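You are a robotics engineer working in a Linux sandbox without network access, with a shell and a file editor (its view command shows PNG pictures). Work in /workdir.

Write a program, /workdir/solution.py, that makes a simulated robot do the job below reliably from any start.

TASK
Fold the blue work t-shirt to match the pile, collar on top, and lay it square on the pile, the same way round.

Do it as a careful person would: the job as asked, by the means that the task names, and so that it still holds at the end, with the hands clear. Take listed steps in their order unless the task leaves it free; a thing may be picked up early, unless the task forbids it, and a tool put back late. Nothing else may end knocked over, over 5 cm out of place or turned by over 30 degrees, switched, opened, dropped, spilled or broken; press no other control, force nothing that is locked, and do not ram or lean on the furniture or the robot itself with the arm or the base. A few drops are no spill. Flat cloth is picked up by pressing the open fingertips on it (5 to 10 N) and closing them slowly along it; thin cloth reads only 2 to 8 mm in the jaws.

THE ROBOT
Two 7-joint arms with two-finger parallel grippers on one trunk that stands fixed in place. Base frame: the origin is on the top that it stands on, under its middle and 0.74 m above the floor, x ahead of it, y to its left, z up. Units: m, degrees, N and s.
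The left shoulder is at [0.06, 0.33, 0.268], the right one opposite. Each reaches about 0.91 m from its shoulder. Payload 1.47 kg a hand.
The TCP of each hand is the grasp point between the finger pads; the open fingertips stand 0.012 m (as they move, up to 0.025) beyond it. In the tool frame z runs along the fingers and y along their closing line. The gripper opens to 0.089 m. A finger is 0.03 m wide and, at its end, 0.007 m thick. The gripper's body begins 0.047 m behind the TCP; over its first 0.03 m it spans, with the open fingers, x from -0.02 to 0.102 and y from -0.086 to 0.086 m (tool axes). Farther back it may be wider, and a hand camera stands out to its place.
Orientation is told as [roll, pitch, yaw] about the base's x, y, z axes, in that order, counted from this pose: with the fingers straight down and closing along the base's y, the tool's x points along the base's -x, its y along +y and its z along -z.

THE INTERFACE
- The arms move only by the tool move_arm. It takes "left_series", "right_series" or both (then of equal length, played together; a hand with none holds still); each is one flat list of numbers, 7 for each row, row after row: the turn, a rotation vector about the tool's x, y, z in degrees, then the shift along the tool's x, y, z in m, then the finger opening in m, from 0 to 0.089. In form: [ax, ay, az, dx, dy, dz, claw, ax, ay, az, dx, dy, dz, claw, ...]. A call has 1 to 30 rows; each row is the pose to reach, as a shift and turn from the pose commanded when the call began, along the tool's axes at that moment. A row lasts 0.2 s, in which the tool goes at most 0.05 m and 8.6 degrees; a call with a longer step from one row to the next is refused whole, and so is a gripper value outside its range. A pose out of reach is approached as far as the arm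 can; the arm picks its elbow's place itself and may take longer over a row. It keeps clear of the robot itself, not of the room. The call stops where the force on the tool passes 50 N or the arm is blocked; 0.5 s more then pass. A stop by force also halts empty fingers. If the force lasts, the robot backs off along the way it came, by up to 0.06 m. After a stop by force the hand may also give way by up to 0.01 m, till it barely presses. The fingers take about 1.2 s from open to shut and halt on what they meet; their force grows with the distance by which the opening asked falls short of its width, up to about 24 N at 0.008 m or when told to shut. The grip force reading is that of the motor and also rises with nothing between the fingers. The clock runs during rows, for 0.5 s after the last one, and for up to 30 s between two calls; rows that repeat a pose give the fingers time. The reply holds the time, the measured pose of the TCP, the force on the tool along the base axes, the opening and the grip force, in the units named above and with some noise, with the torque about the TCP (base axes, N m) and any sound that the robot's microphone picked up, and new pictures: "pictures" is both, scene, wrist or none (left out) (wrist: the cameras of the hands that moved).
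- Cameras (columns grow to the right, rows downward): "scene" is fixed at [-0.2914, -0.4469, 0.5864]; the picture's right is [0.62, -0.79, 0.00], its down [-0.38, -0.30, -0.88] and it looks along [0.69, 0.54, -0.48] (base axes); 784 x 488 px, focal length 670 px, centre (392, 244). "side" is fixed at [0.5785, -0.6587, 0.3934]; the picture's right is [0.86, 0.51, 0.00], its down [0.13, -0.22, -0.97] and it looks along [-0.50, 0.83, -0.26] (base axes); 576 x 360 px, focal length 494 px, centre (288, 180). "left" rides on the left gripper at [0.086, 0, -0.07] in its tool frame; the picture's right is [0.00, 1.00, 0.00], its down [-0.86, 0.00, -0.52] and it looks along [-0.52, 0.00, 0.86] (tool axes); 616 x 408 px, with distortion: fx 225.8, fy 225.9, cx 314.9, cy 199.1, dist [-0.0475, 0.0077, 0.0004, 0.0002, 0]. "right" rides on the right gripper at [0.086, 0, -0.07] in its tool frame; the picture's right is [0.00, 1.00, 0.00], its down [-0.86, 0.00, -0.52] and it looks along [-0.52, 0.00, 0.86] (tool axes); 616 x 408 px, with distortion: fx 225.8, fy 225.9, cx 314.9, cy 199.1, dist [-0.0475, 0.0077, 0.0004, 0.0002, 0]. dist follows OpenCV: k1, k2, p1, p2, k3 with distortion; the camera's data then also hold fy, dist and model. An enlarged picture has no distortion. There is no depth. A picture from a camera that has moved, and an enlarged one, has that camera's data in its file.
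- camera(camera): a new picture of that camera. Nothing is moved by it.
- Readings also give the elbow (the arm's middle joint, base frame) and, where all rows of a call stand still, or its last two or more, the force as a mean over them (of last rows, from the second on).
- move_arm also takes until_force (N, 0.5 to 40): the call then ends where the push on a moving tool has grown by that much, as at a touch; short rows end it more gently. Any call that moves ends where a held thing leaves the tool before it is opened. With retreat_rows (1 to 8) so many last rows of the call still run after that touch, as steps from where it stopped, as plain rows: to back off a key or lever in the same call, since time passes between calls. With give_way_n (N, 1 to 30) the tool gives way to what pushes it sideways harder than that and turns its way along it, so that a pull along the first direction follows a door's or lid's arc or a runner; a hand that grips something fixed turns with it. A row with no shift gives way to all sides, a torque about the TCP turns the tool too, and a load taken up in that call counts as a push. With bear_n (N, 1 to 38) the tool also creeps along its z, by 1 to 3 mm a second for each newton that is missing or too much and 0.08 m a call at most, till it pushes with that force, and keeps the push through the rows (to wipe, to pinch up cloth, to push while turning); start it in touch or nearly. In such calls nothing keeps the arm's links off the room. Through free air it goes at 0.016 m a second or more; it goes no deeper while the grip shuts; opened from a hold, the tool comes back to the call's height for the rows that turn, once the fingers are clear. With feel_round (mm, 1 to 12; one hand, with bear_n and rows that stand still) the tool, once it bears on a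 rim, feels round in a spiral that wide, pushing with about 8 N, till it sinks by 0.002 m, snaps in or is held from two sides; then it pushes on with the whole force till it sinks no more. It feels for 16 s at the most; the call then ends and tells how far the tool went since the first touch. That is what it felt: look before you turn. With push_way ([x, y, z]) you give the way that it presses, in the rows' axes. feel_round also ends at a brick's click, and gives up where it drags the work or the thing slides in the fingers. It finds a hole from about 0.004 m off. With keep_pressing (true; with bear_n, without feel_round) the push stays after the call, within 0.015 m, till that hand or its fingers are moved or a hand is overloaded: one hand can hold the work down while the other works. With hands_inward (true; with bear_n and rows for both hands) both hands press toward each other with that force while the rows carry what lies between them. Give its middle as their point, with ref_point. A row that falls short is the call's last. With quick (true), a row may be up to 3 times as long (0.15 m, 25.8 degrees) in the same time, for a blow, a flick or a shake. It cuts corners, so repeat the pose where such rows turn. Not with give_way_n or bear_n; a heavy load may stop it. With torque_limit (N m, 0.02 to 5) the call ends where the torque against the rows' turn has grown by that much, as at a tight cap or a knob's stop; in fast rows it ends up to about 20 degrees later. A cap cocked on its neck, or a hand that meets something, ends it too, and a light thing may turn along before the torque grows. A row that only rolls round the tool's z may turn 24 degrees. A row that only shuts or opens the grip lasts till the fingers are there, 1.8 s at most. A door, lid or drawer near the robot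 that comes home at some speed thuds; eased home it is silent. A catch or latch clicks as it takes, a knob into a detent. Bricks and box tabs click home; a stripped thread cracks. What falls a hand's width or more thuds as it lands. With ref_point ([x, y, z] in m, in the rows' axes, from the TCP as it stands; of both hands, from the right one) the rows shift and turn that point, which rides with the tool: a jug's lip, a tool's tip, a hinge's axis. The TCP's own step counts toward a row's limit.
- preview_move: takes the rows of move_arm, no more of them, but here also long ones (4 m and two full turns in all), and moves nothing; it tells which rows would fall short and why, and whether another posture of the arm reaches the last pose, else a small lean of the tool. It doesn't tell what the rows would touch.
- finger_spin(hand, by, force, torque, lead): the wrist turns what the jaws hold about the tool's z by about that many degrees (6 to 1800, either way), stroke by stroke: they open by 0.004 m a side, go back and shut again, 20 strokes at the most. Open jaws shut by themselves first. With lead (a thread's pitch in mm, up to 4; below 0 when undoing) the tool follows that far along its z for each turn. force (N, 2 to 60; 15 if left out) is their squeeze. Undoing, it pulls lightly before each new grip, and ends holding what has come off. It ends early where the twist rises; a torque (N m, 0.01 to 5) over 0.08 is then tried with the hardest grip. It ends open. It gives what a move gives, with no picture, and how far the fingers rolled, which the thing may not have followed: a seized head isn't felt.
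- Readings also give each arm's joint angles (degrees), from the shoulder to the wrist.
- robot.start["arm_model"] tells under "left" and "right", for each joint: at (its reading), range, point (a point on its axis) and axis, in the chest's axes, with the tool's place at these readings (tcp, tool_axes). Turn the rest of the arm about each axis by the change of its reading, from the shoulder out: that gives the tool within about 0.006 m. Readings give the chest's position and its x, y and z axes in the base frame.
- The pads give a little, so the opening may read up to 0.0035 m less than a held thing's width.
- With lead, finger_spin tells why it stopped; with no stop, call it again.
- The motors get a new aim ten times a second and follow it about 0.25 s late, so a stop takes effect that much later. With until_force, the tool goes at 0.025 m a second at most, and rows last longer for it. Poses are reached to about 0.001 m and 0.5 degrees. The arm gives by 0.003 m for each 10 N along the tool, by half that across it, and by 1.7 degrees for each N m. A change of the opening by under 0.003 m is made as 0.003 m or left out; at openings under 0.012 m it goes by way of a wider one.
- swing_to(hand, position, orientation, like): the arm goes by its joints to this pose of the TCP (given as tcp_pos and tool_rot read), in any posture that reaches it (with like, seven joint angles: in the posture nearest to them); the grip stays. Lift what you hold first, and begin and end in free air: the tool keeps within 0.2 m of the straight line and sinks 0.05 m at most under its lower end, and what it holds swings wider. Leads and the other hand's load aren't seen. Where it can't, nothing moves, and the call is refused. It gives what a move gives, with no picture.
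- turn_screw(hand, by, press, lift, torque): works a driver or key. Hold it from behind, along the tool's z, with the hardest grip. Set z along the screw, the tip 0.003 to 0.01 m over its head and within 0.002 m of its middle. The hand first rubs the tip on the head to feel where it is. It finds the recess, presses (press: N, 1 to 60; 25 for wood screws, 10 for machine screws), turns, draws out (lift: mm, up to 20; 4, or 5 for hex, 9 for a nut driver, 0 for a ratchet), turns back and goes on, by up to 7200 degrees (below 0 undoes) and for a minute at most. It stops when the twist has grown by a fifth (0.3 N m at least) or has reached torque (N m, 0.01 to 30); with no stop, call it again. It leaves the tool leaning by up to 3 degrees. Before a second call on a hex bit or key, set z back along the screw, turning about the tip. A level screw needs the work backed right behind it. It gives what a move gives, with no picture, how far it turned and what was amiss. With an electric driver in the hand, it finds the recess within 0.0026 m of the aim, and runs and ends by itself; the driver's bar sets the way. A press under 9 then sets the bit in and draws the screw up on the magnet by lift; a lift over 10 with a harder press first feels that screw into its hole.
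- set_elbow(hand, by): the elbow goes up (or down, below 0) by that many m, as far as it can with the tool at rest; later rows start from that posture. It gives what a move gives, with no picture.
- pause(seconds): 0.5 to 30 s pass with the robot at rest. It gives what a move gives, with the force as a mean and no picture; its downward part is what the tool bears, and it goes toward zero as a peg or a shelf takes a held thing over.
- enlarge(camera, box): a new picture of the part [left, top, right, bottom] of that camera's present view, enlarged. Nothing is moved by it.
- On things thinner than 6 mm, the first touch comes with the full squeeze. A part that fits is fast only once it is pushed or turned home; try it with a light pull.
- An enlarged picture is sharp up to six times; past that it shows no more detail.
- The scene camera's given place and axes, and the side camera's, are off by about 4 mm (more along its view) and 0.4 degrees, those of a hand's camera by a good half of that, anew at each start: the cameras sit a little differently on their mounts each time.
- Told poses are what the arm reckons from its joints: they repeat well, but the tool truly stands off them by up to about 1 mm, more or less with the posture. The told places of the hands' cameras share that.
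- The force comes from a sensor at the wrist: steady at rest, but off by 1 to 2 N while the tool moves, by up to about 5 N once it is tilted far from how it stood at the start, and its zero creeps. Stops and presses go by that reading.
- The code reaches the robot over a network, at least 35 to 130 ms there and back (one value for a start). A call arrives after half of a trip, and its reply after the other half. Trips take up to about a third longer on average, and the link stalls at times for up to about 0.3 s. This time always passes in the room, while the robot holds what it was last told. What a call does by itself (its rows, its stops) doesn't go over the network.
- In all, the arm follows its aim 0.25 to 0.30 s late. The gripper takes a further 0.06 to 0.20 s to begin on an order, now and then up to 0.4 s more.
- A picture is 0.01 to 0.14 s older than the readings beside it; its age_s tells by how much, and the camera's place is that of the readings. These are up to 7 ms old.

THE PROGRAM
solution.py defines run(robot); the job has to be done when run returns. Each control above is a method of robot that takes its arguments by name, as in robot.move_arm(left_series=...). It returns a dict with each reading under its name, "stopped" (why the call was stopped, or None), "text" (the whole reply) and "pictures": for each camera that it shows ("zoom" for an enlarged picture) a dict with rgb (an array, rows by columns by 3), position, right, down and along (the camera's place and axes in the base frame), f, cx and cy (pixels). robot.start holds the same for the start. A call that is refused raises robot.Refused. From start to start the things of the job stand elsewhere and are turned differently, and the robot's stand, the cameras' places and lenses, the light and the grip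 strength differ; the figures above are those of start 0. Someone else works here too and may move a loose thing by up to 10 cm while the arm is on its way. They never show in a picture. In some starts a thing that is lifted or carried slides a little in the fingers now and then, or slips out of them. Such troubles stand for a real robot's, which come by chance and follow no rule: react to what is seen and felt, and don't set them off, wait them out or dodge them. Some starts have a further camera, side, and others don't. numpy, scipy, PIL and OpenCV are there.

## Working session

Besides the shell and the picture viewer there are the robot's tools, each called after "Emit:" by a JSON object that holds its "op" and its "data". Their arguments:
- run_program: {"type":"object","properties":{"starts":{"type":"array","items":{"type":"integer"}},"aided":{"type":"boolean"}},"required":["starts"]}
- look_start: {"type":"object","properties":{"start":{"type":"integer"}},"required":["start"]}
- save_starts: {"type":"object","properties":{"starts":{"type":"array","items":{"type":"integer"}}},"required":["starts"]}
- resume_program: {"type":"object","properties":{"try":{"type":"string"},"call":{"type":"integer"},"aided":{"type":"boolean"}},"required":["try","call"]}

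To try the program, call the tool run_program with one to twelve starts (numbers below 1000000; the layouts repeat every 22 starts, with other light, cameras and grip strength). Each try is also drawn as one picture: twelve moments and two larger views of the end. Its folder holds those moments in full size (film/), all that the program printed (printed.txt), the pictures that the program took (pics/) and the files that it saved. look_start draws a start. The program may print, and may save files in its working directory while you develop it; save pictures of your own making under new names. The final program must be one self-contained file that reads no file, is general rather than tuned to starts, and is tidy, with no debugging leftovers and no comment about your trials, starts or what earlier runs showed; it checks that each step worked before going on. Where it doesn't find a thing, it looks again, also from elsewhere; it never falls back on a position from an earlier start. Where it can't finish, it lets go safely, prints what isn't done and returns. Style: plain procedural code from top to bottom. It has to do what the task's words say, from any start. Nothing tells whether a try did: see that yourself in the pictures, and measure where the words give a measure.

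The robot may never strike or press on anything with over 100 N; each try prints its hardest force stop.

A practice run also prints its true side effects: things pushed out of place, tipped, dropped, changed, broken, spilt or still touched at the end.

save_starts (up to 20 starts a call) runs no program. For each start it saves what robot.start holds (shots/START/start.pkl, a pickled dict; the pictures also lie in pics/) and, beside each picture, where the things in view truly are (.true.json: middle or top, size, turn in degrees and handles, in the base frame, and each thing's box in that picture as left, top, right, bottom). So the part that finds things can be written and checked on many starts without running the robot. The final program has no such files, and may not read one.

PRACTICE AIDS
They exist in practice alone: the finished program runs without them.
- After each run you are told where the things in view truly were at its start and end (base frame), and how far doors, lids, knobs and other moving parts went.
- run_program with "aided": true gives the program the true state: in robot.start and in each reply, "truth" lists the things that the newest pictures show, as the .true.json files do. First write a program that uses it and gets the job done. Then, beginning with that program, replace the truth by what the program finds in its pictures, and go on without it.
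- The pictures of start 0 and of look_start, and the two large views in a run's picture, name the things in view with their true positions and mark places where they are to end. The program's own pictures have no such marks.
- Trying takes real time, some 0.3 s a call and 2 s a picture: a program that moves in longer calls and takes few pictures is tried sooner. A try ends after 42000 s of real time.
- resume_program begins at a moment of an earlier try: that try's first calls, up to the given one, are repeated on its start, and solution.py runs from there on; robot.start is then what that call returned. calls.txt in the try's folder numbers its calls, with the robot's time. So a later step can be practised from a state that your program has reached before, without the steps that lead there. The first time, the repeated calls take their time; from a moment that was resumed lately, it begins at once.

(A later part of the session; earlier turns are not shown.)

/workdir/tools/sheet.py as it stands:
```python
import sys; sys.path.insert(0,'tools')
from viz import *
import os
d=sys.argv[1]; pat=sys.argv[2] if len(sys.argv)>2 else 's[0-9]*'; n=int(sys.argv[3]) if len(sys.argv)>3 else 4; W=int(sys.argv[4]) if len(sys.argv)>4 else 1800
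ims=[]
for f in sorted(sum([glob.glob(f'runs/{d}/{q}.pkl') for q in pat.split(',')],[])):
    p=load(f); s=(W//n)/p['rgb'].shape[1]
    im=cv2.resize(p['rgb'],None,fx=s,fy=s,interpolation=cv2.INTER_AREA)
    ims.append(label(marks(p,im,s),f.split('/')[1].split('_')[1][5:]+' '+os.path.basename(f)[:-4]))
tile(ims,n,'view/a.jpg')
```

```bash
cd /workdir && ls && cat dev/base.py && cat dev/e3.py
```

```text
dev
pics
runs
shots
solution.py
start0
tools
view
import time, pickle
import numpy as np
import cv2
from scipy.spatial.transform import Rotation as Rot

HANDS = ("left", "right")
DOWN = np.diag([-1.0, 1.0, -1.0])
S = {}

def rpy(r, p, y):
    return Rot.from_euler("xyz", [r, p, y], degrees=True).as_matrix() @ DOWN

def note(r):
    S["last"] = r
    for h in HANDS:
        if h + "_tcp_pos" in r:
            S[h] = (np.array(r[h + "_tcp_pos"], float), rpy(*r[h + "_tool_rot"]))
    return r

def begin(robot):
    S["robot"] = robot
    note(robot.start)
    S["claw"] = {h: (0.0 if robot.start[h + "_gripper_width"] < 0.012 else min(0.089, robot.start[h + "_gripper_width"])) for h in HANDS}
    S["n"] = 0

def play(paths, **kw):
    """paths: hand -> list of (pos, R, claw) rows"""
    n = len(next(iter(paths.values())))
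    r = None
    for a in range(0, n, 30):
        args = {}
        for h, rows in paths.items():
            p0, R0 = S[h]
            out = []
            for p, R, c in rows[a:a + 30]:
                out += list(Rot.from_matrix(R0.T @ R).as_rotvec(degrees=True)) + list(R0.T @ (p - p0)) + [c]
                S["claw"][h] = c
            args[h + "_series"] = [float(v) for v in out]
        r = note(S["robot"].move_arm(**args, **kw))
        if r["stopped"]:
            print("stopped:", r["stopped"])
            break
    return r

def go(left=None, right=None, step=0.04, turn=7.0, claw=None, hold=0, **kw):
    tg = {h: t for h, t in (("left", left), ("right", right)) if t is not None}
    n = 1
    for h, (p, R) in tg.items():
        p0, R0 = S[h]
        R = R0 if R is None else R
        tg[h] = (np.array(p, float), R)
        n = max(n, int(np.ceil(np.linalg.norm(p - p0) / step)), int(np.ceil(np.degrees(Rot.from_matrix(R0.T @ R).magnitude()) / turn)))
    paths = {}
    for h, (p, R) in tg.items():
        p0, R0 = S[h]
        v = Rot.from_matrix(R0.T @ R).as_rotvec()
        c = S["claw"][h] if claw is None else claw
        paths[h] = [(p0 + (p - p0) * t, R0 @ Rot.from_rotvec(v * t).as_matrix(), c) for t in list(np.arange(1, n + 1) / n) + [1.0] * hold]
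    return play(paths, **kw)

def state(tag=""):
    r = S["last"]
    print(tag, "t=%.1f" % r["time"], "wall=%.0f" % (time.time() % 100000), *["| %s %s %s w=%s F=%s q=%s" % (h[0], r[h + "_tcp_pos"], r[h + "_tool_rot"], r[h + "_gripper_width"], r[h + "_ft_force"], [int(q) for q in r[h + "_joint angles"]]) for h in HANDS])
    for k in r:
        if "out of reach" in k: print("    !!", k, r[k])

def snap(cam, tag, box=None):
    r = S["robot"].camera(camera=cam) if box is None else S["robot"].enlarge(camera=cam, box=box)
    p = r["pictures"]["zoom" if box is not None else cam]
    q = dict(p); q["truth"] = r.get("truth"); q["hands"] = {h: S[h] for h in HANDS}
    q["rgb"] = cv2.imencode(".png", p["rgb"])[1]
    pickle.dump(q, open("%s.pkl" % tag, "wb"))
    for t in r.get("truth", []) or []:
        if t["name"].startswith("blue"):
            if t.get("own_corners") != S.get("truth", {}).get("own_corners"): print("    truth", tag, *[v for k, v in t.items() if k not in ("name", "box", "corners")])
            S["truth"] = t
            break
    return p

import builtins
def print(*a):
    with open("log.txt", "a") as f:
        builtins.print(*a, file=f)

def shots(tag, cams=("scene", "side")):
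    for c in cams:
        S["n"] += 1
        snap(c, "s%02d_%s_%s" % (S["n"], tag, c))

def tilt(R, axis, deg):
    return Rot.from_rotvec(np.array(axis, float) / np.linalg.norm(axis) * np.radians(deg)).as_matrix() @ R

def claws(c, hands=HANDS, n=1):
    return play({h: [(S[h][0], S[h][1], c)] * n for h in hands})

def tops(tag, x=0.40, y=0.17, z=0.5):
    go(left=([x, y, z], rpy(0, 12, 180)), right=([x, -y, z], rpy(0, 12, 180)), step=0.048, turn=8.4)
    state(tag)
    shots(tag, HANDS)

def tip_len(w):
    return 0.012 + np.sqrt(0.055 ** 2 - (0.0355 - (0.089 - w) / 2) ** 2) - 0.042

def at_tip(p, R, w=0.004):
    """TCP place that puts the lowest fingertip edge at height p[2] over p"""
    q = np.array(p, float) - R[:, 2] * tip_len(w)
    q[2] += 0.015 * abs(R[2, 0])
    return (q, R)

def pinch(tg, w=0.04, z=0.008, bear=6, rows=(0.028, 0.016, 0.0), wait=3):
    go(**{h: at_tip([p[0], p[1], z + 0.05], R, w) for h, (p, R) in tg.items()}, claw=w, step=0.048, turn=8.4)
    state("above"); shots("above", tuple(tg))
    go(**{h: at_tip([p[0], p[1], z], R, w) for h, (p, R) in tg.items()}, step=0.02)
    state("down")
    play({h: [(S[h][0], S[h][1], c) for c in (w,) * wait + tuple(rows)] for h in tg}, bear_n=bear)
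    state("shut")

def project(p,P):
    d=np.asarray(P)-p['position']; z=d@p['along']; x=(d@p['right'])/np.maximum(z,1e-6); y=(d@p['down'])/np.maximum(z,1e-6)
    bad=(z<=0.01)|(x*x+y*y>4)
    if 'dist' in p:
        k1,k2,p1,p2,k3=p['dist']; r=np.minimum(x*x+y*y,9); g=1+k1*r+k2*r*r+k3*r**3
        x,y=x*g+2*p1*x*y+p2*(r+2*x*x), y*g+p1*(r+2*y*y)+2*p2*x*y
    u=p['cx']+p['f']*x; v=p['cy']+p.get('fy',p['f'])*y
    return np.where(bad,-1e4,u),np.where(bad,-1e4,v)

def rect(tag, z=0.01):
    go(left=([0.45, 0.3, 0.5], rpy(0, 15, 180)), right=([0.45, -0.0, 0.5], rpy(0, 15, 180)), step=0.048, turn=8.4)
    S["n"] += 1
    p = snap("right", "s%02d_%s_top" % (S["n"], tag), [135, 70, 495, 310])
    X, Y = np.meshgrid(np.arange(0.1, 0.62, 0.002), np.arange(-0.4, 0.41, 0.002), indexing="ij")
    u, v = project(p, np.stack([X, Y, X * 0 + z], -1))
    im = cv2.remap(p["rgb"], (u - .5).astype("f4"), (v - .5).astype("f4"), 1).astype(float)
    m = ((im[..., 2] - im[..., 0]) / (im[..., 2] + im[..., 0] + 20) > 0.15).astype("u1")
    n, lab, st, _ = cv2.connectedComponentsWithStats(m)
    m = lab == 1 + np.argmax(st[1:, 4])
    P = np.stack([X[m], Y[m]], -1).astype("f4")
    print("rect", tag, cv2.minAreaRect(P), m.sum() * 4e-6)
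    return P

def both(c, z, ang, d, lean=0, **kw):
    e = np.array([np.cos(np.radians(ang)), np.sin(np.radians(ang))])
    a, b = np.array(c) - e * d / 2, np.array(c) + e * d / 2
    go(left=at_tip([*a, z], tilt(rpy(0, 0, 180 + ang), [1, 0, 0], -lean)), right=at_tip([*b, z], tilt(rpy(0, 0, 180 + ang), [1, 0, 0], lean)), **kw)
    state("at")

def run(robot):
    begin(robot)
    y, x0, x1 = 0.0, 0.284, 0.504
    go(left=([x0, y + 0.1, 0.25], rpy(0, 0, 180)), right=([x1, y - 0.1, 0.25], rpy(0, 0, 180)), step=0.048, turn=8.4)
    pinch({"left": ([x0, y], rpy(0, 0, 180)), "right": ([x1, y], rpy(0, 0, 180))}, z=0.008)
    c = (x0 + x1) / 2; d = x1 - x0
    both([c, y - 0.15], 0.22, 0, d, 25); shots("tent")
    both([c, y + 0.02], 0.10, 0, d, 25); shots("tent")
    both([c, y + 0.29], 0.06, 0, d, 28)
    both([c, y + 0.32], 0.02, 0, d, 28); shots("tent")
    claws(0.03)
    both([c, y + 0.30], 0.12, 0, d, 28)
    P = rect("pack")
    y0 = np.percentile(P[:, 1], 1.5)
    xs = P[abs(P[:, 1] - y0 - 0.05) < 0.01, 0]
    x0, x1 = xs.min() + 0.025, xs.max() - 0.025
    ya, yb = [P[abs(P[:, 0] - x) < 0.01, 1].min() + 0.04 for x in (x0, x1)]
    y = (ya + yb) / 2
    go(left=([x0, y + 0.1, 0.25], rpy(0, 0, 180)), right=([x1, y - 0.1, 0.25], rpy(0, 0, 180)), step=0.048, turn=8.4)
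    pinch({"left": ([x0, ya], rpy(0, 0, 180)), "right": ([x1, yb], rpy(0, 0, 180))}, z=0.012, w=0.06, rows=(0.045, 0.03, 0.016, 0))
    c = (x0 + x1) / 2; d = x1 - x0
    both([c, y + 0.15], 0.2, 0, d, 15); shots("up", ("scene",))
    both([c, y + 0.15], 0.37, 0, d, 15); shots("up")
    both([0.3, 0.0], 0.37, -90, d, 15, hold=3); shots("turned", ("scene", "side", "left"))
    both([0.26, 0.0], 0.30, -90, d, 15)
    both([0.56, 0.0], 0.025, -90, d, 15)
    claws(0.04)
    both([0.56, 0.0], 0.12, -90, d, 15)
    P = rect("laid"); shots("laid", ("scene",))
    yc = P[:, 1].mean(); x = P[abs(P[:, 1] - yc) < 0.01, 0].min() + 0.025
    go(right=([0.4, -0.3, 0.4], None))
    pinch({"left": ([x, yc], rpy(0, 0, 90))}, z=0.012)
    go(left=at_tip([x - 0.01, yc, 0.02], rpy(0, 0, 90)))
    go(left=at_tip([x - 0.13, yc, 0.02], rpy(0, 0, 90)), step=0.02)
    claws(0.03, ("left",))
    go(left=at_tip([x - 0.1, yc, 0.15], rpy(0, 0, 90)))
    go(left=([0.4, 0.3, 0.4], None))
    rect("dragged"); shots("dragged", ("scene", "side"))
```

```bash
cd /workdir && cat dev/e3_sfold.py && cat dev/e2.py && cat tools/viz.py tools/last.sh tools/orth.py && ls runs
```

```text
def run(robot):
    begin(robot)
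    go(left=([0.3, 0.25, 0.25], rpy(0, 0, 180)), right=([0.45, -0.1, 0.25], rpy(0, 0, -90)), step=0.048, turn=8.4)
    pinch({"left": ([0.19, 0.13], rpy(0, 0, 180)), "right": ([0.528, 0.117], rpy(0, 0, 0))})
    def both(c, z, ang, d, yl=180, yr=0, **kw):
        e = np.array([np.cos(np.radians(ang)), np.sin(np.radians(ang))])
        a, b = np.array(c) - e * d / 2, np.array(c) + e * d / 2
        go(left=at_tip([*a, z], rpy(0, 0, yl + ang)), right=at_tip([*b, z], rpy(0, 0, yr + ang)), **kw)
        state("at")
    both([0.36, 0.08], 0.25, -15, 0.42); shots("lift", ("scene",))
    both([0.37, 0.03], 0.42, -50, 0.57)
    both([0.47, 0.0], 0.51, -90, 0.61, hold=2); shots("hang", ("scene", "side", "left", "right"))
    both([0.24, 0.0], 0.275, -90, 0.61); shots("mid", ("scene", "side"))
    both([0.38, 0.0], 0.15, -90, 0.61); shots("mid2", ("scene", "side"))
    both([0.51, 0.0], 0.015, -90, 0.61)
    claws(0.03)
    both([0.51, 0.0], 0.1, -90, 0.61)
    P = rect("strip"); shots("strip")
    y = (P[:, 1].min() + P[:, 1].max()) / 2
    xs = P[abs(P[:, 1] - y) < 0.02, 0]
    x0, x1 = xs.min() + 0.022, xs.max() - 0.022
    go(left=([x0, y + 0.1, 0.25], rpy(0, 0, 90)), right=([x1, y - 0.1, 0.25], rpy(0, 0, 180)), step=0.048, turn=8.4)
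    pinch({"left": ([x0, y], rpy(0, 0, 0)), "right": ([x1, y], rpy(0, 0, 180))}, z=0.012)
    c = (x0 + x1) / 2; d = x1 - x0
    both([c, y], 0.2, 0, d, 0, 180); shots("half", ("scene",))
    both([c, y - 0.04], 0.37, 0, d, 0, 180, hold=2); shots("half", ("scene", "side", "left", "right"))
    both([c, y + 0.29], 0.02, 0, d, 0, 180)
    claws(0.03)
    both([c, y + 0.29], 0.12, 0, d, 0, 180)
    go(left=([0.3, 0.3, 0.3], rpy(0, 0, 90)), right=([0.5, 0, 0.3], None), step=0.048, turn=8.4)
    rect("pack"); shots("pack")

def run(robot):
    begin(robot)
    for h, s in (("right", -1), ("left", 1)):
        note(robot.swing_to(hand=h, position=[0.38, s*0.24, 0.45], orientation=[0, 5, 180], like=[15, -20, 0, 90, 0, 100, 15]))
    snap("left", "top")
    t = S["truth"]; oc = np.array(t["own_corners"])
    a, b = oc[2], oc[3]
    if a[1] < b[1]: a, b = b, a
    u = (a - b) / np.linalg.norm(a - b)
    a = a - u * 0.025; b = b + u * 0.025
    R = rpy(0, 0, 180)
    RL, RR = rpy(0, -22, 180), rpy(0, 0, -90)
    go(left=([a[0], a[1], 0.08], RL), right=([b[0], b[1], 0.08], RR), claw=0.06)
    state("above"); shots("above", ("left", "right"))
    for h, p in (("left", a), ("right", b)):
        go(**{h: ([p[0], p[1], 0.0], None)}, until_force=5, step=0.005)
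        state("touch")
        p0, R0 = S[h]
        r = play({h: [(p0, R0, c) for c in np.linspace(0.055, 0, 12)]}, bear_n=7)
        state("closed"); print(r[h + "_grip_force"])
    shots("closed", ("left", "right"))
    go(left=([a[0], a[1], 0.15], None), right=([b[0], b[1], 0.15], None), step=0.02)
    state("lift"); shots("lift", ("left", "right", "scene", "side"))
    go(left=([0.36, 0.33, 0.58], None), right=([0.36, -0.33, 0.58], None), step=0.03)
    state("high"); shots("high")
    for y in (0.35, 0.37, 0.39, 0.41):
        r = go(left=([0.36, y, 0.58], None), right=([0.36, -y, 0.58], None), step=0.01, hold=3)
        state("wide")
        if abs(r["left_ft_force"][1]) > 5: break
    shots("wide", ("left", "right", "scene", "side"))
import pickle, numpy as np, cv2, glob
def load(f):
    p=pickle.load(open(f,'rb')); 
    if p['rgb'].ndim<3: p['rgb']=cv2.imdecode(p['rgb'],1)
    return p
def project(p,P):
    d=np.asarray(P)-p['position']; z=d@p['along']; x=(d@p['right'])/np.maximum(z,1e-6); y=(d@p['down'])/np.maximum(z,1e-6)
    bad=(z<=0.01)|(x*x+y*y>4)
    if 'dist' in p:
        k1,k2,p1,p2,k3=p['dist']; r=np.minimum(x*x+y*y,9); g=1+k1*r+k2*r*r+k3*r**3
        x,y=x*g+2*p1*x*y+p2*(r+2*x*x), y*g+p1*(r+2*y*y)+2*p2*x*y
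    u=p['cx']+p['f']*x; v=p['cy']+p.get('fy',p['f'])*y
    return np.where(bad,-1e4,u),np.where(bad,-1e4,v)
def ortho(p,x0=-0.45,x1=1.0,y0=-0.9,y1=0.9,res=0.004,z=0.0,grid=0.1):
    X,Y=np.meshgrid(np.arange(x1,x0,-res),np.arange(y1,y0,-res),indexing='ij')
    u,v=project(p,np.stack([X,Y,np.full_like(X,z)],-1))
    im=cv2.remap(p['rgb'],(u-.5).astype('f4'),(v-.5).astype('f4'),cv2.INTER_CUBIC)
    if grid:
        for x in np.arange(np.ceil(x0/grid)*grid,x1,grid):
            for y in np.arange(np.ceil(y0/grid)*grid,y1,grid):
                cv2.circle(im,(int(round((y1-y)/res)),int(round((x1-x)/res))),2 if abs(x)<1e-6 or abs(y)<1e-6 else 1,(255,0,0),-1)
    return im
def tile(ims,n,f):
    h=max(i.shape[0] for i in ims); w=max(i.shape[1] for i in ims)
    ims=[np.pad(i,((0,h-i.shape[0]),(0,w-i.shape[1]),(0,0))) for i in ims]
    while len(ims)%n: ims.append(np.zeros_like(ims[0]))
    cv2.imwrite(f,np.vstack([np.hstack(ims[i:i+n]) for i in range(0,len(ims),n)])[...,::-1],[1,92])
def label(im,t):
    im=np.ascontiguousarray(im); cv2.putText(im,str(t),(5,20),0,.6,(0,0,0),4); cv2.putText(im,str(t),(5,20),0,.6,(255,255,0),1); return im
def marks(p,im=None,s=1):
    im=p['rgb'].copy() if im is None else im
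    for t in p.get('truth') or []:
        if t['name'].startswith('blue'):
            for k,P in enumerate(t['own_corners']+[t['neck']]):
                u,v=project(p,np.array(P)); c=(int(u*s),int(v*s))
                cv2.circle(im,c,3,(255,0,0),-1); cv2.putText(im,'0123N'[k],(c[0]+4,c[1]),0,.5,(255,0,0),1)
    return im
cd /workdir; rm -f view/a.jpg; d=$(ls runs | tail -1); python3 tools/sheet.py $d "${1:-s[0-9]*}" ${2:-4} ${3:-1600}; cut -c1-260 runs/$d/log.txt; date
import sys,os; sys.path.insert(0,'/workdir/tools')
from viz import *
d=sorted(os.listdir('runs'))[-1] if sys.argv[1]=='-' else sys.argv[1]
box=[float(v) for v in sys.argv[3].split(',')] if len(sys.argv)>3 else [0,0.7,-0.45,0.45,0.0012,0.006]
fs=sorted(glob.glob(f'runs/{d}/{sys.argv[2]}.pkl'))
tile([label(ortho(load(f),*box),os.path.basename(f)) for f in fs],min(2,len(fs)),'view/b.jpg')
002_start1
004_start0
004_start1
004_start2
004_start3
005_start0
005_start1
005_start10
005_start15
005_start16
005_start17
005_start18
005_start2
005_start3
005_start5
005_start8
005_start9
006_start6
007_start7
008_start7
009_start7
010_start7
011_start7
```

Emit:
{"op": "resume_program", "data": {"try": "011_start7", "call": 79, "aided": true}}

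```text
start 7: the program ran to its end; ended at 211 s after 56 calls; force stops 0; side effects: none; picture: runs/012_start7/film.png
truly, at the start (base frame, m): blue work t-shirt middle [0.222, 0.047, 0.019], its own corners (two of the hem, then the upper outer ends) [[0.221, 0.281, 0.002], [0.236, -0.181, 0.002], [0.296, -0.239, 0.013], [0.207, 0.347, 0.017]], the middle of its top edge [0.305, 0.033, 0.038], 30% lying open
truly, at the end (base frame, m): blue work t-shirt middle [0.302, 0.04, 0.017], its own corners (two of the hem, then the upper outer ends) [[0.362, 0.193, 0.017], [0.289, 0.243, 0.002], [0.286, 0.002, 0.028], [0.306, -0.023, 0.024]], the middle of its top edge [0.417, 0.028, 0.008], 29% lying open
```

```bash
cd /workdir && bash tools/last.sh 's[0-9]*' 5 1900 && python3 tools/orth.py - '*_top'
```

```text
above t=130.9 wall=43343 | l [0.2838, -0.0, 0.0822] [-0.1, 0.0, -179.9] w=0.0399 F=[0.4, 0.1, 0.6] q=[64, 1, -8, 142, 0, 36, 55] | r [0.5046, 0.0011, 0.0819] [-0.1, 0.1, -179.8] w=0.0399 F=[0.1, 0.3, -0.8] q=[36, 26, 0, 107, 0, 46, 36]
    truth s01_above_left [0.396, -0.017, 0.007] 0.026 [[0.452, 0.333, 0.013], [0.308, 0.326, 0.001], [0.459, -0.167, 0.006], [0.337, -0.19, 0.013]] 0.51 [0.396, -0.324, 0.002]
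down t=132.5 wall=43350 | l [0.2848, -0.0004, 0.0314] [-0.1, 0.0, -179.9] w=0.0399 F=[-0.3, 0.1, 0.4] q=[63, 9, -7, 143, 2, 27, 53] | r [0.5038, -0.0002, 0.0325] [0.0, -0.1, 179.7] w=0.0399 F=[0.0, 0.2, -0.1] q=[36, 31, 0, 108, 0, 40, 37]
shut t=140.2 wall=43465 | l [0.2857, -0.0016, 0.0295] [0.4, 0.1, -180.0] w=0.0065 F=[0.0, 0.5, 6.1] q=[63, 9, -7, 143, 3, 26, 53] | r [0.5053, 0.0003, 0.0289] [-0.1, -0.1, 179.7] w=0.0056 F=[-0.1, -0.2, 6.2] q=[36, 31, 0, 108, 0, 39, 36]
at t=143.2 wall=43509 | l [0.2829, -0.1378, 0.2388] [24.8, -0.1, -180.0] w=0.0053 F=[-0.5, 0.1, 0.0] q=[63, -4, -2, 128, 19, 36, 47] | r [0.5022, -0.1601, 0.2388] [-25.0, 0.0, -180.0] w=0.0027 F=[-0.2, 0.5, -1.0] q=[12, -3, -1, 122, 28, 59, -3]
    truth s03_tent_scene [0.39, -0.144, 0.079] 0.231 [[0.445, 0.024, 0.013], [0.309, 0.02, 0.001], [0.413, -0.125, 0.005], [0.338, -0.188, 0.024]] 0.27 [0.397, -0.311, 0.002]
at t=146.2 wall=43556 | l [0.2849, 0.0292, 0.1231] [24.8, -0.2, 180.0] w=0.0053 F=[-0.4, -0.2, 0.1] q=[64, -17, -15, 160, 33, 21, 19] | r [0.5043, 0.0081, 0.1223] [-24.9, 0.1, 180.0] w=0.0027 F=[-0.4, 0.4, -0.7] q=[23, 17, 9, 118, 32, 35, 6]
    truth s05_tent_scene [0.394, -0.073, 0.028] 0.114 [[0.446, 0.025, 0.013], [0.309, 0.02, 0.001], [0.416, -0.118, 0.004], [0.346, -0.144, 0.009]] 0.24 [0.398, -0.268, 0.002]
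at t=148.9 wall=43601 | l [0.2838, 0.3015, 0.0804] [28.0, 0.1, -180.0] w=0.0053 F=[-0.8, -0.3, 0.3] q=[19, -36, -42, 174, 4, 42, -18] | r [0.5027, 0.2787, 0.0806] [-28.0, -0.2, -179.8] w=0.0027 F=[-0.6, 0.5, -0.5] q=[45, 53, 7, 70, 20, 36, 34]
at t=150.8 wall=43638 | l [0.2848, 0.3311, 0.042] [28.4, 0.1, -180.0] w=0.0053 F=[-0.3, -0.7, 0.8] q=[26, -24, -55, 171, 9, 35, -32] | r [0.505, 0.3085, 0.0422] [-28.1, 0.2, 179.8] w=0.0027 F=[-0.5, -0.1, 0.3] q=[48, 63, 6, 59, 19, 37, 36]
    truth s07_tent_scene [0.397, 0.204, 0.017] 0.047 [[0.447, 0.268, 0.006], [0.313, 0.268, 0.001], [0.416, 0.142, 0.001], [0.347, 0.135, 0.011]] 0.25 [0.401, 0.019, 0.002]
    truth s08_tent_side [0.397, 0.204, 0.017] 0.047 [[0.447, 0.268, 0.006], [0.313, 0.268, 0.001], [0.416, 0.142, 0.001], [0.347, 0.135, 0.01]] 0.25 [0.401, 0.019, 0.002]
at t=154.8 wall=43689 | l [0.284, 0.3107, 0.1418] [28.0, 0.1, 180.0] w=0.0304 F=[-0.3, 0.1, 0.2] q=[13, -48, -35, 168, 2, 59, -12] | r [0.504, 0.2887, 0.1403] [-27.9, -0.2, -179.8] w=0.0296 F=[-0.3, 0.8, -0.5] q=[46, 50, 6, 65, 19, 44, 38]
    truth s09_pack_top [0.397, 0.203, 0.017] 0.048 [[0.448, 0.268, 0.007], [0.313, 0.268, 0.002], [0.416, 0.141, 0.001], [0.348, 0.134, 0.01]] 0.26 [0.401, 0.018, 0.002]
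rect pack ((0.3977292776107788, 0.16867820918560028), (0.2827407419681549, 0.33958590030670166), 2.321530818939209) 0.08341599999999999
above t=164.1 wall=43696 | l [0.2948, 0.0539, 0.083] [0.0, -0.2, 179.9] w=0.0604 F=[0.1, 0.0, 0.3] q=[28, -5, 21, 149, 3, 35, 46] | r [0.5173, 0.0622, 0.0838] [-0.2, 0.2, -179.9] w=0.0597 F=[0.1, -0.2, -0.5] q=[47, 34, -8, 93, 6, 51, 36]
down t=165.8 wall=43705 | l [0.2946, 0.0541, 0.0327] [0.0, 0.2, 180.0] w=0.0604 F=[0.0, 0.0, 0.7] q=[27, 3, 21, 151, -3, 24, 52] | r [0.5172, 0.0618, 0.0326] [0.2, 0.1, -179.9] w=0.0597 F=[0.3, 0.2, -0.1] q=[47, 39, -7, 94, 6, 46, 36]
shut t=169.9 wall=43774 | l [0.2967, 0.0527, 0.0294] [0.1, 0.4, 179.9] w=0.0071 F=[0.9, -0.2, 6.2] q=[27, 4, 21, 151, -5, 24, 53] | r [0.5178, 0.0641, 0.0295] [0.0, 0.3, -179.8] w=0.0088 F=[-1.9, 0.2, 6.8] q=[46, 40, -7, 94, 6, 45, 36]
at t=172.0 wall=43812 | l [0.2937, 0.2151, 0.2205] [15.2, -0.2, 179.9] w=0.0068 F=[0.5, -0.1, 0.1] q=[18, -48, -4, 158, 12, 66, 11] | r [0.5182, 0.2001, 0.2178] [-14.6, -0.1, 179.8] w=0.008 F=[-0.9, 0.6, -1.1] q=[46, 40, -1, 64, 12, 64, 42]
    truth s12_up_scene [0.399, 0.228, 0.058] 0.22 [[0.449, 0.267, 0.008], [0.312, 0.266, 0.002], [0.407, 0.135, 0.066], [0.371, 0.211, 0.094]] 0.16 [0.401, 0.193, 0.178]
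at t=173.8 wall=43839 | l [0.2952, 0.2142, 0.3592] [14.9, -0.3, 180.0] w=0.0068 F=[0.6, 0.3, -0.6] q=[18, -46, -3, 135, 11, 87, 16] | r [0.5172, 0.1996, 0.338] [-15.0, -0.2, 179.8] w=0.008 F=[-0.3, 0.4, -0.8] q=[45, 52, 0, 23, 10, 93, 47]
    !! right hand out of reach, approached as far as the arm can row 4 (row 4: the arm is stretched; short by 0.021 m and 0.0 degrees)
    truth s13_up_scene [0.401, 0.22, 0.126] 0.359 [[0.448, 0.266, 0.008], [0.312, 0.266, 0.002], [0.391, 0.196, 0.166], [0.441, 0.226, 0.164]] 0.12 [0.4, 0.193, 0.308]
    truth s14_up_side [0.401, 0.22, 0.126] 0.359 [[0.448, 0.266, 0.008], [0.312, 0.266, 0.002], [0.394, 0.198, 0.167], [0.438, 0.224, 0.165]] 0.12 [0.4, 0.193, 0.308]
at t=178.1 wall=43905 | l [0.2997, 0.1168, 0.3972] [-0.1, 14.9, 90.5] w=0.0065 F=[-0.2, -0.4, -0.1] q=[48, -37, -10, 124, 5, 82, -50] | r [0.3004, -0.1172, 0.3968] [0.2, -15.2, 89.8] w=0.0071 F=[-0.2, 1.1, -1.2] q=[37, -36, -3, 124, 10, 83, 124]
    truth s15_turned_scene [0.325, 0.042, 0.16] 0.397 [[0.472, 0.191, 0.012], [0.341, 0.252, 0.002], [0.279, 0.005, 0.215], [0.296, -0.028, 0.226]] 0.24 [0.286, 0.005, 0.359]
    truth s16_turned_side [0.325, 0.042, 0.16] 0.397 [[0.472, 0.191, 0.012], [0.341, 0.252, 0.002], [0.28, 0.004, 0.215], [0.297, -0.028, 0.226]] 0.24 [0.285, 0.006, 0.359]
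    truth s17_turned_left [0.325, 0.042, 0.16] 0.397 [[0.472, 0.191, 0.012], [0.341, 0.252, 0.002], [0.28, 0.004, 0.215], [0.296, -0.028, 0.226]] 0.24 [0.285, 0.005, 0.359]
at t=179.9 wall=43931 | l [0.2602, 0.1175, 0.327] [0.0, 14.9, 89.6] w=0.0065 F=[-0.3, -0.4, -0.1] q=[47, -46, -6, 141, 6, 74, -48] | r [0.2595, -0.1174, 0.3273] [-0.3, -15.0, 90.1] w=0.0071 F=[-0.1, 1.0, -0.8] q=[38, -46, 0, 141, 11, 75, 126]
at t=182.8 wall=43973 | l [0.5608, 0.1183, 0.0536] [0.0, 14.9, 90.0] w=0.0065 F=[-0.6, -0.3, 0.5] q=[42, 28, -24, 113, 39, 41, -100] | r [0.5606, -0.1177, 0.0526] [0.1, -14.9, 90.3] w=0.0071 F=[-0.2, 1.3, -0.2] q=[31, 26, -13, 114, 32, 39, 84]
at t=185.6 wall=44007 | l [0.5596, 0.118, 0.1472] [-0.1, 14.8, 90.0] w=0.0405 F=[-0.1, 0.4, 0.3] q=[44, 17, -28, 112, 29, 51, -90] | r [0.56, -0.1173, 0.1478] [0.0, -14.9, 89.8] w=0.0405 F=[-0.4, 0.4, -0.3] q=[33, 16, -16, 112, 24, 49, 92]
    truth s18_laid_top [0.423, 0.033, 0.018] 0.087 [[0.473, 0.191, 0.012], [0.341, 0.252, 0.002], [0.414, -0.002, 0.029], [0.432, -0.033, 0.022]] 0.31 [0.546, 0.007, 0.006]
rect laid ((0.43908900022506714, 0.06583796441555023), (0.3163517117500305, 0.43554186820983887), 5.572196960449219) 0.10418
above t=194.3 wall=44025 | l [0.3187, 0.0432, 0.0846] [0.0, -0.2, 89.7] w=0.0405 F=[-0.4, 0.2, 0.2] q=[63, -1, -15, 145, 0, 36, -41] | r [0.3994, -0.2991, 0.4006] [-0.1, 15.0, 179.9] w=0.0405 F=[0.4, 0.4, 0.0] q=[38, -41, -19, 125, -18, 80, 22]
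down t=195.8 wall=44043 | l [0.3206, 0.0404, 0.0375] [-0.2, -0.1, 90.4] w=0.0405 F=[-0.4, 0.7, 4.3] q=[62, 7, -13, 145, 3, 27, -43] | r [0.3994, -0.2991, 0.4006] [-0.1, 15.0, 179.9] w=0.0405 F=[0.3, 0.4, -0.1] q=[38, -41, -19, 125, -18, 80, 22]
shut t=199.2 wall=44100 | l [0.3219, 0.0392, 0.0365] [-0.3, 0.4, 90.4] w=0.0053 F=[1.0, -0.3, 5.7] q=[62, 7, -13, 145, 3, 26, -44] | r [0.3994, -0.2991, 0.4006] [-0.1, 15.0, 179.9] w=0.0405 F=[0.4, 0.5, -0.1] q=[38, -41, -19, 125, -18, 80, 22]
    truth s21_dragged_top [0.302, 0.04, 0.017] 0.081 [[0.362, 0.193, 0.017], [0.289, 0.243, 0.002], [0.286, 0.002, 0.028], [0.306, -0.023, 0.024]] 0.29 [0.417, 0.028, 0.008]
rect dragged ((0.317255437374115, 0.055046677589416504), (0.311702162027359, 0.4188959300518036), 21.665958404541016) 0.08888399999999999
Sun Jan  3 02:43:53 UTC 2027
```

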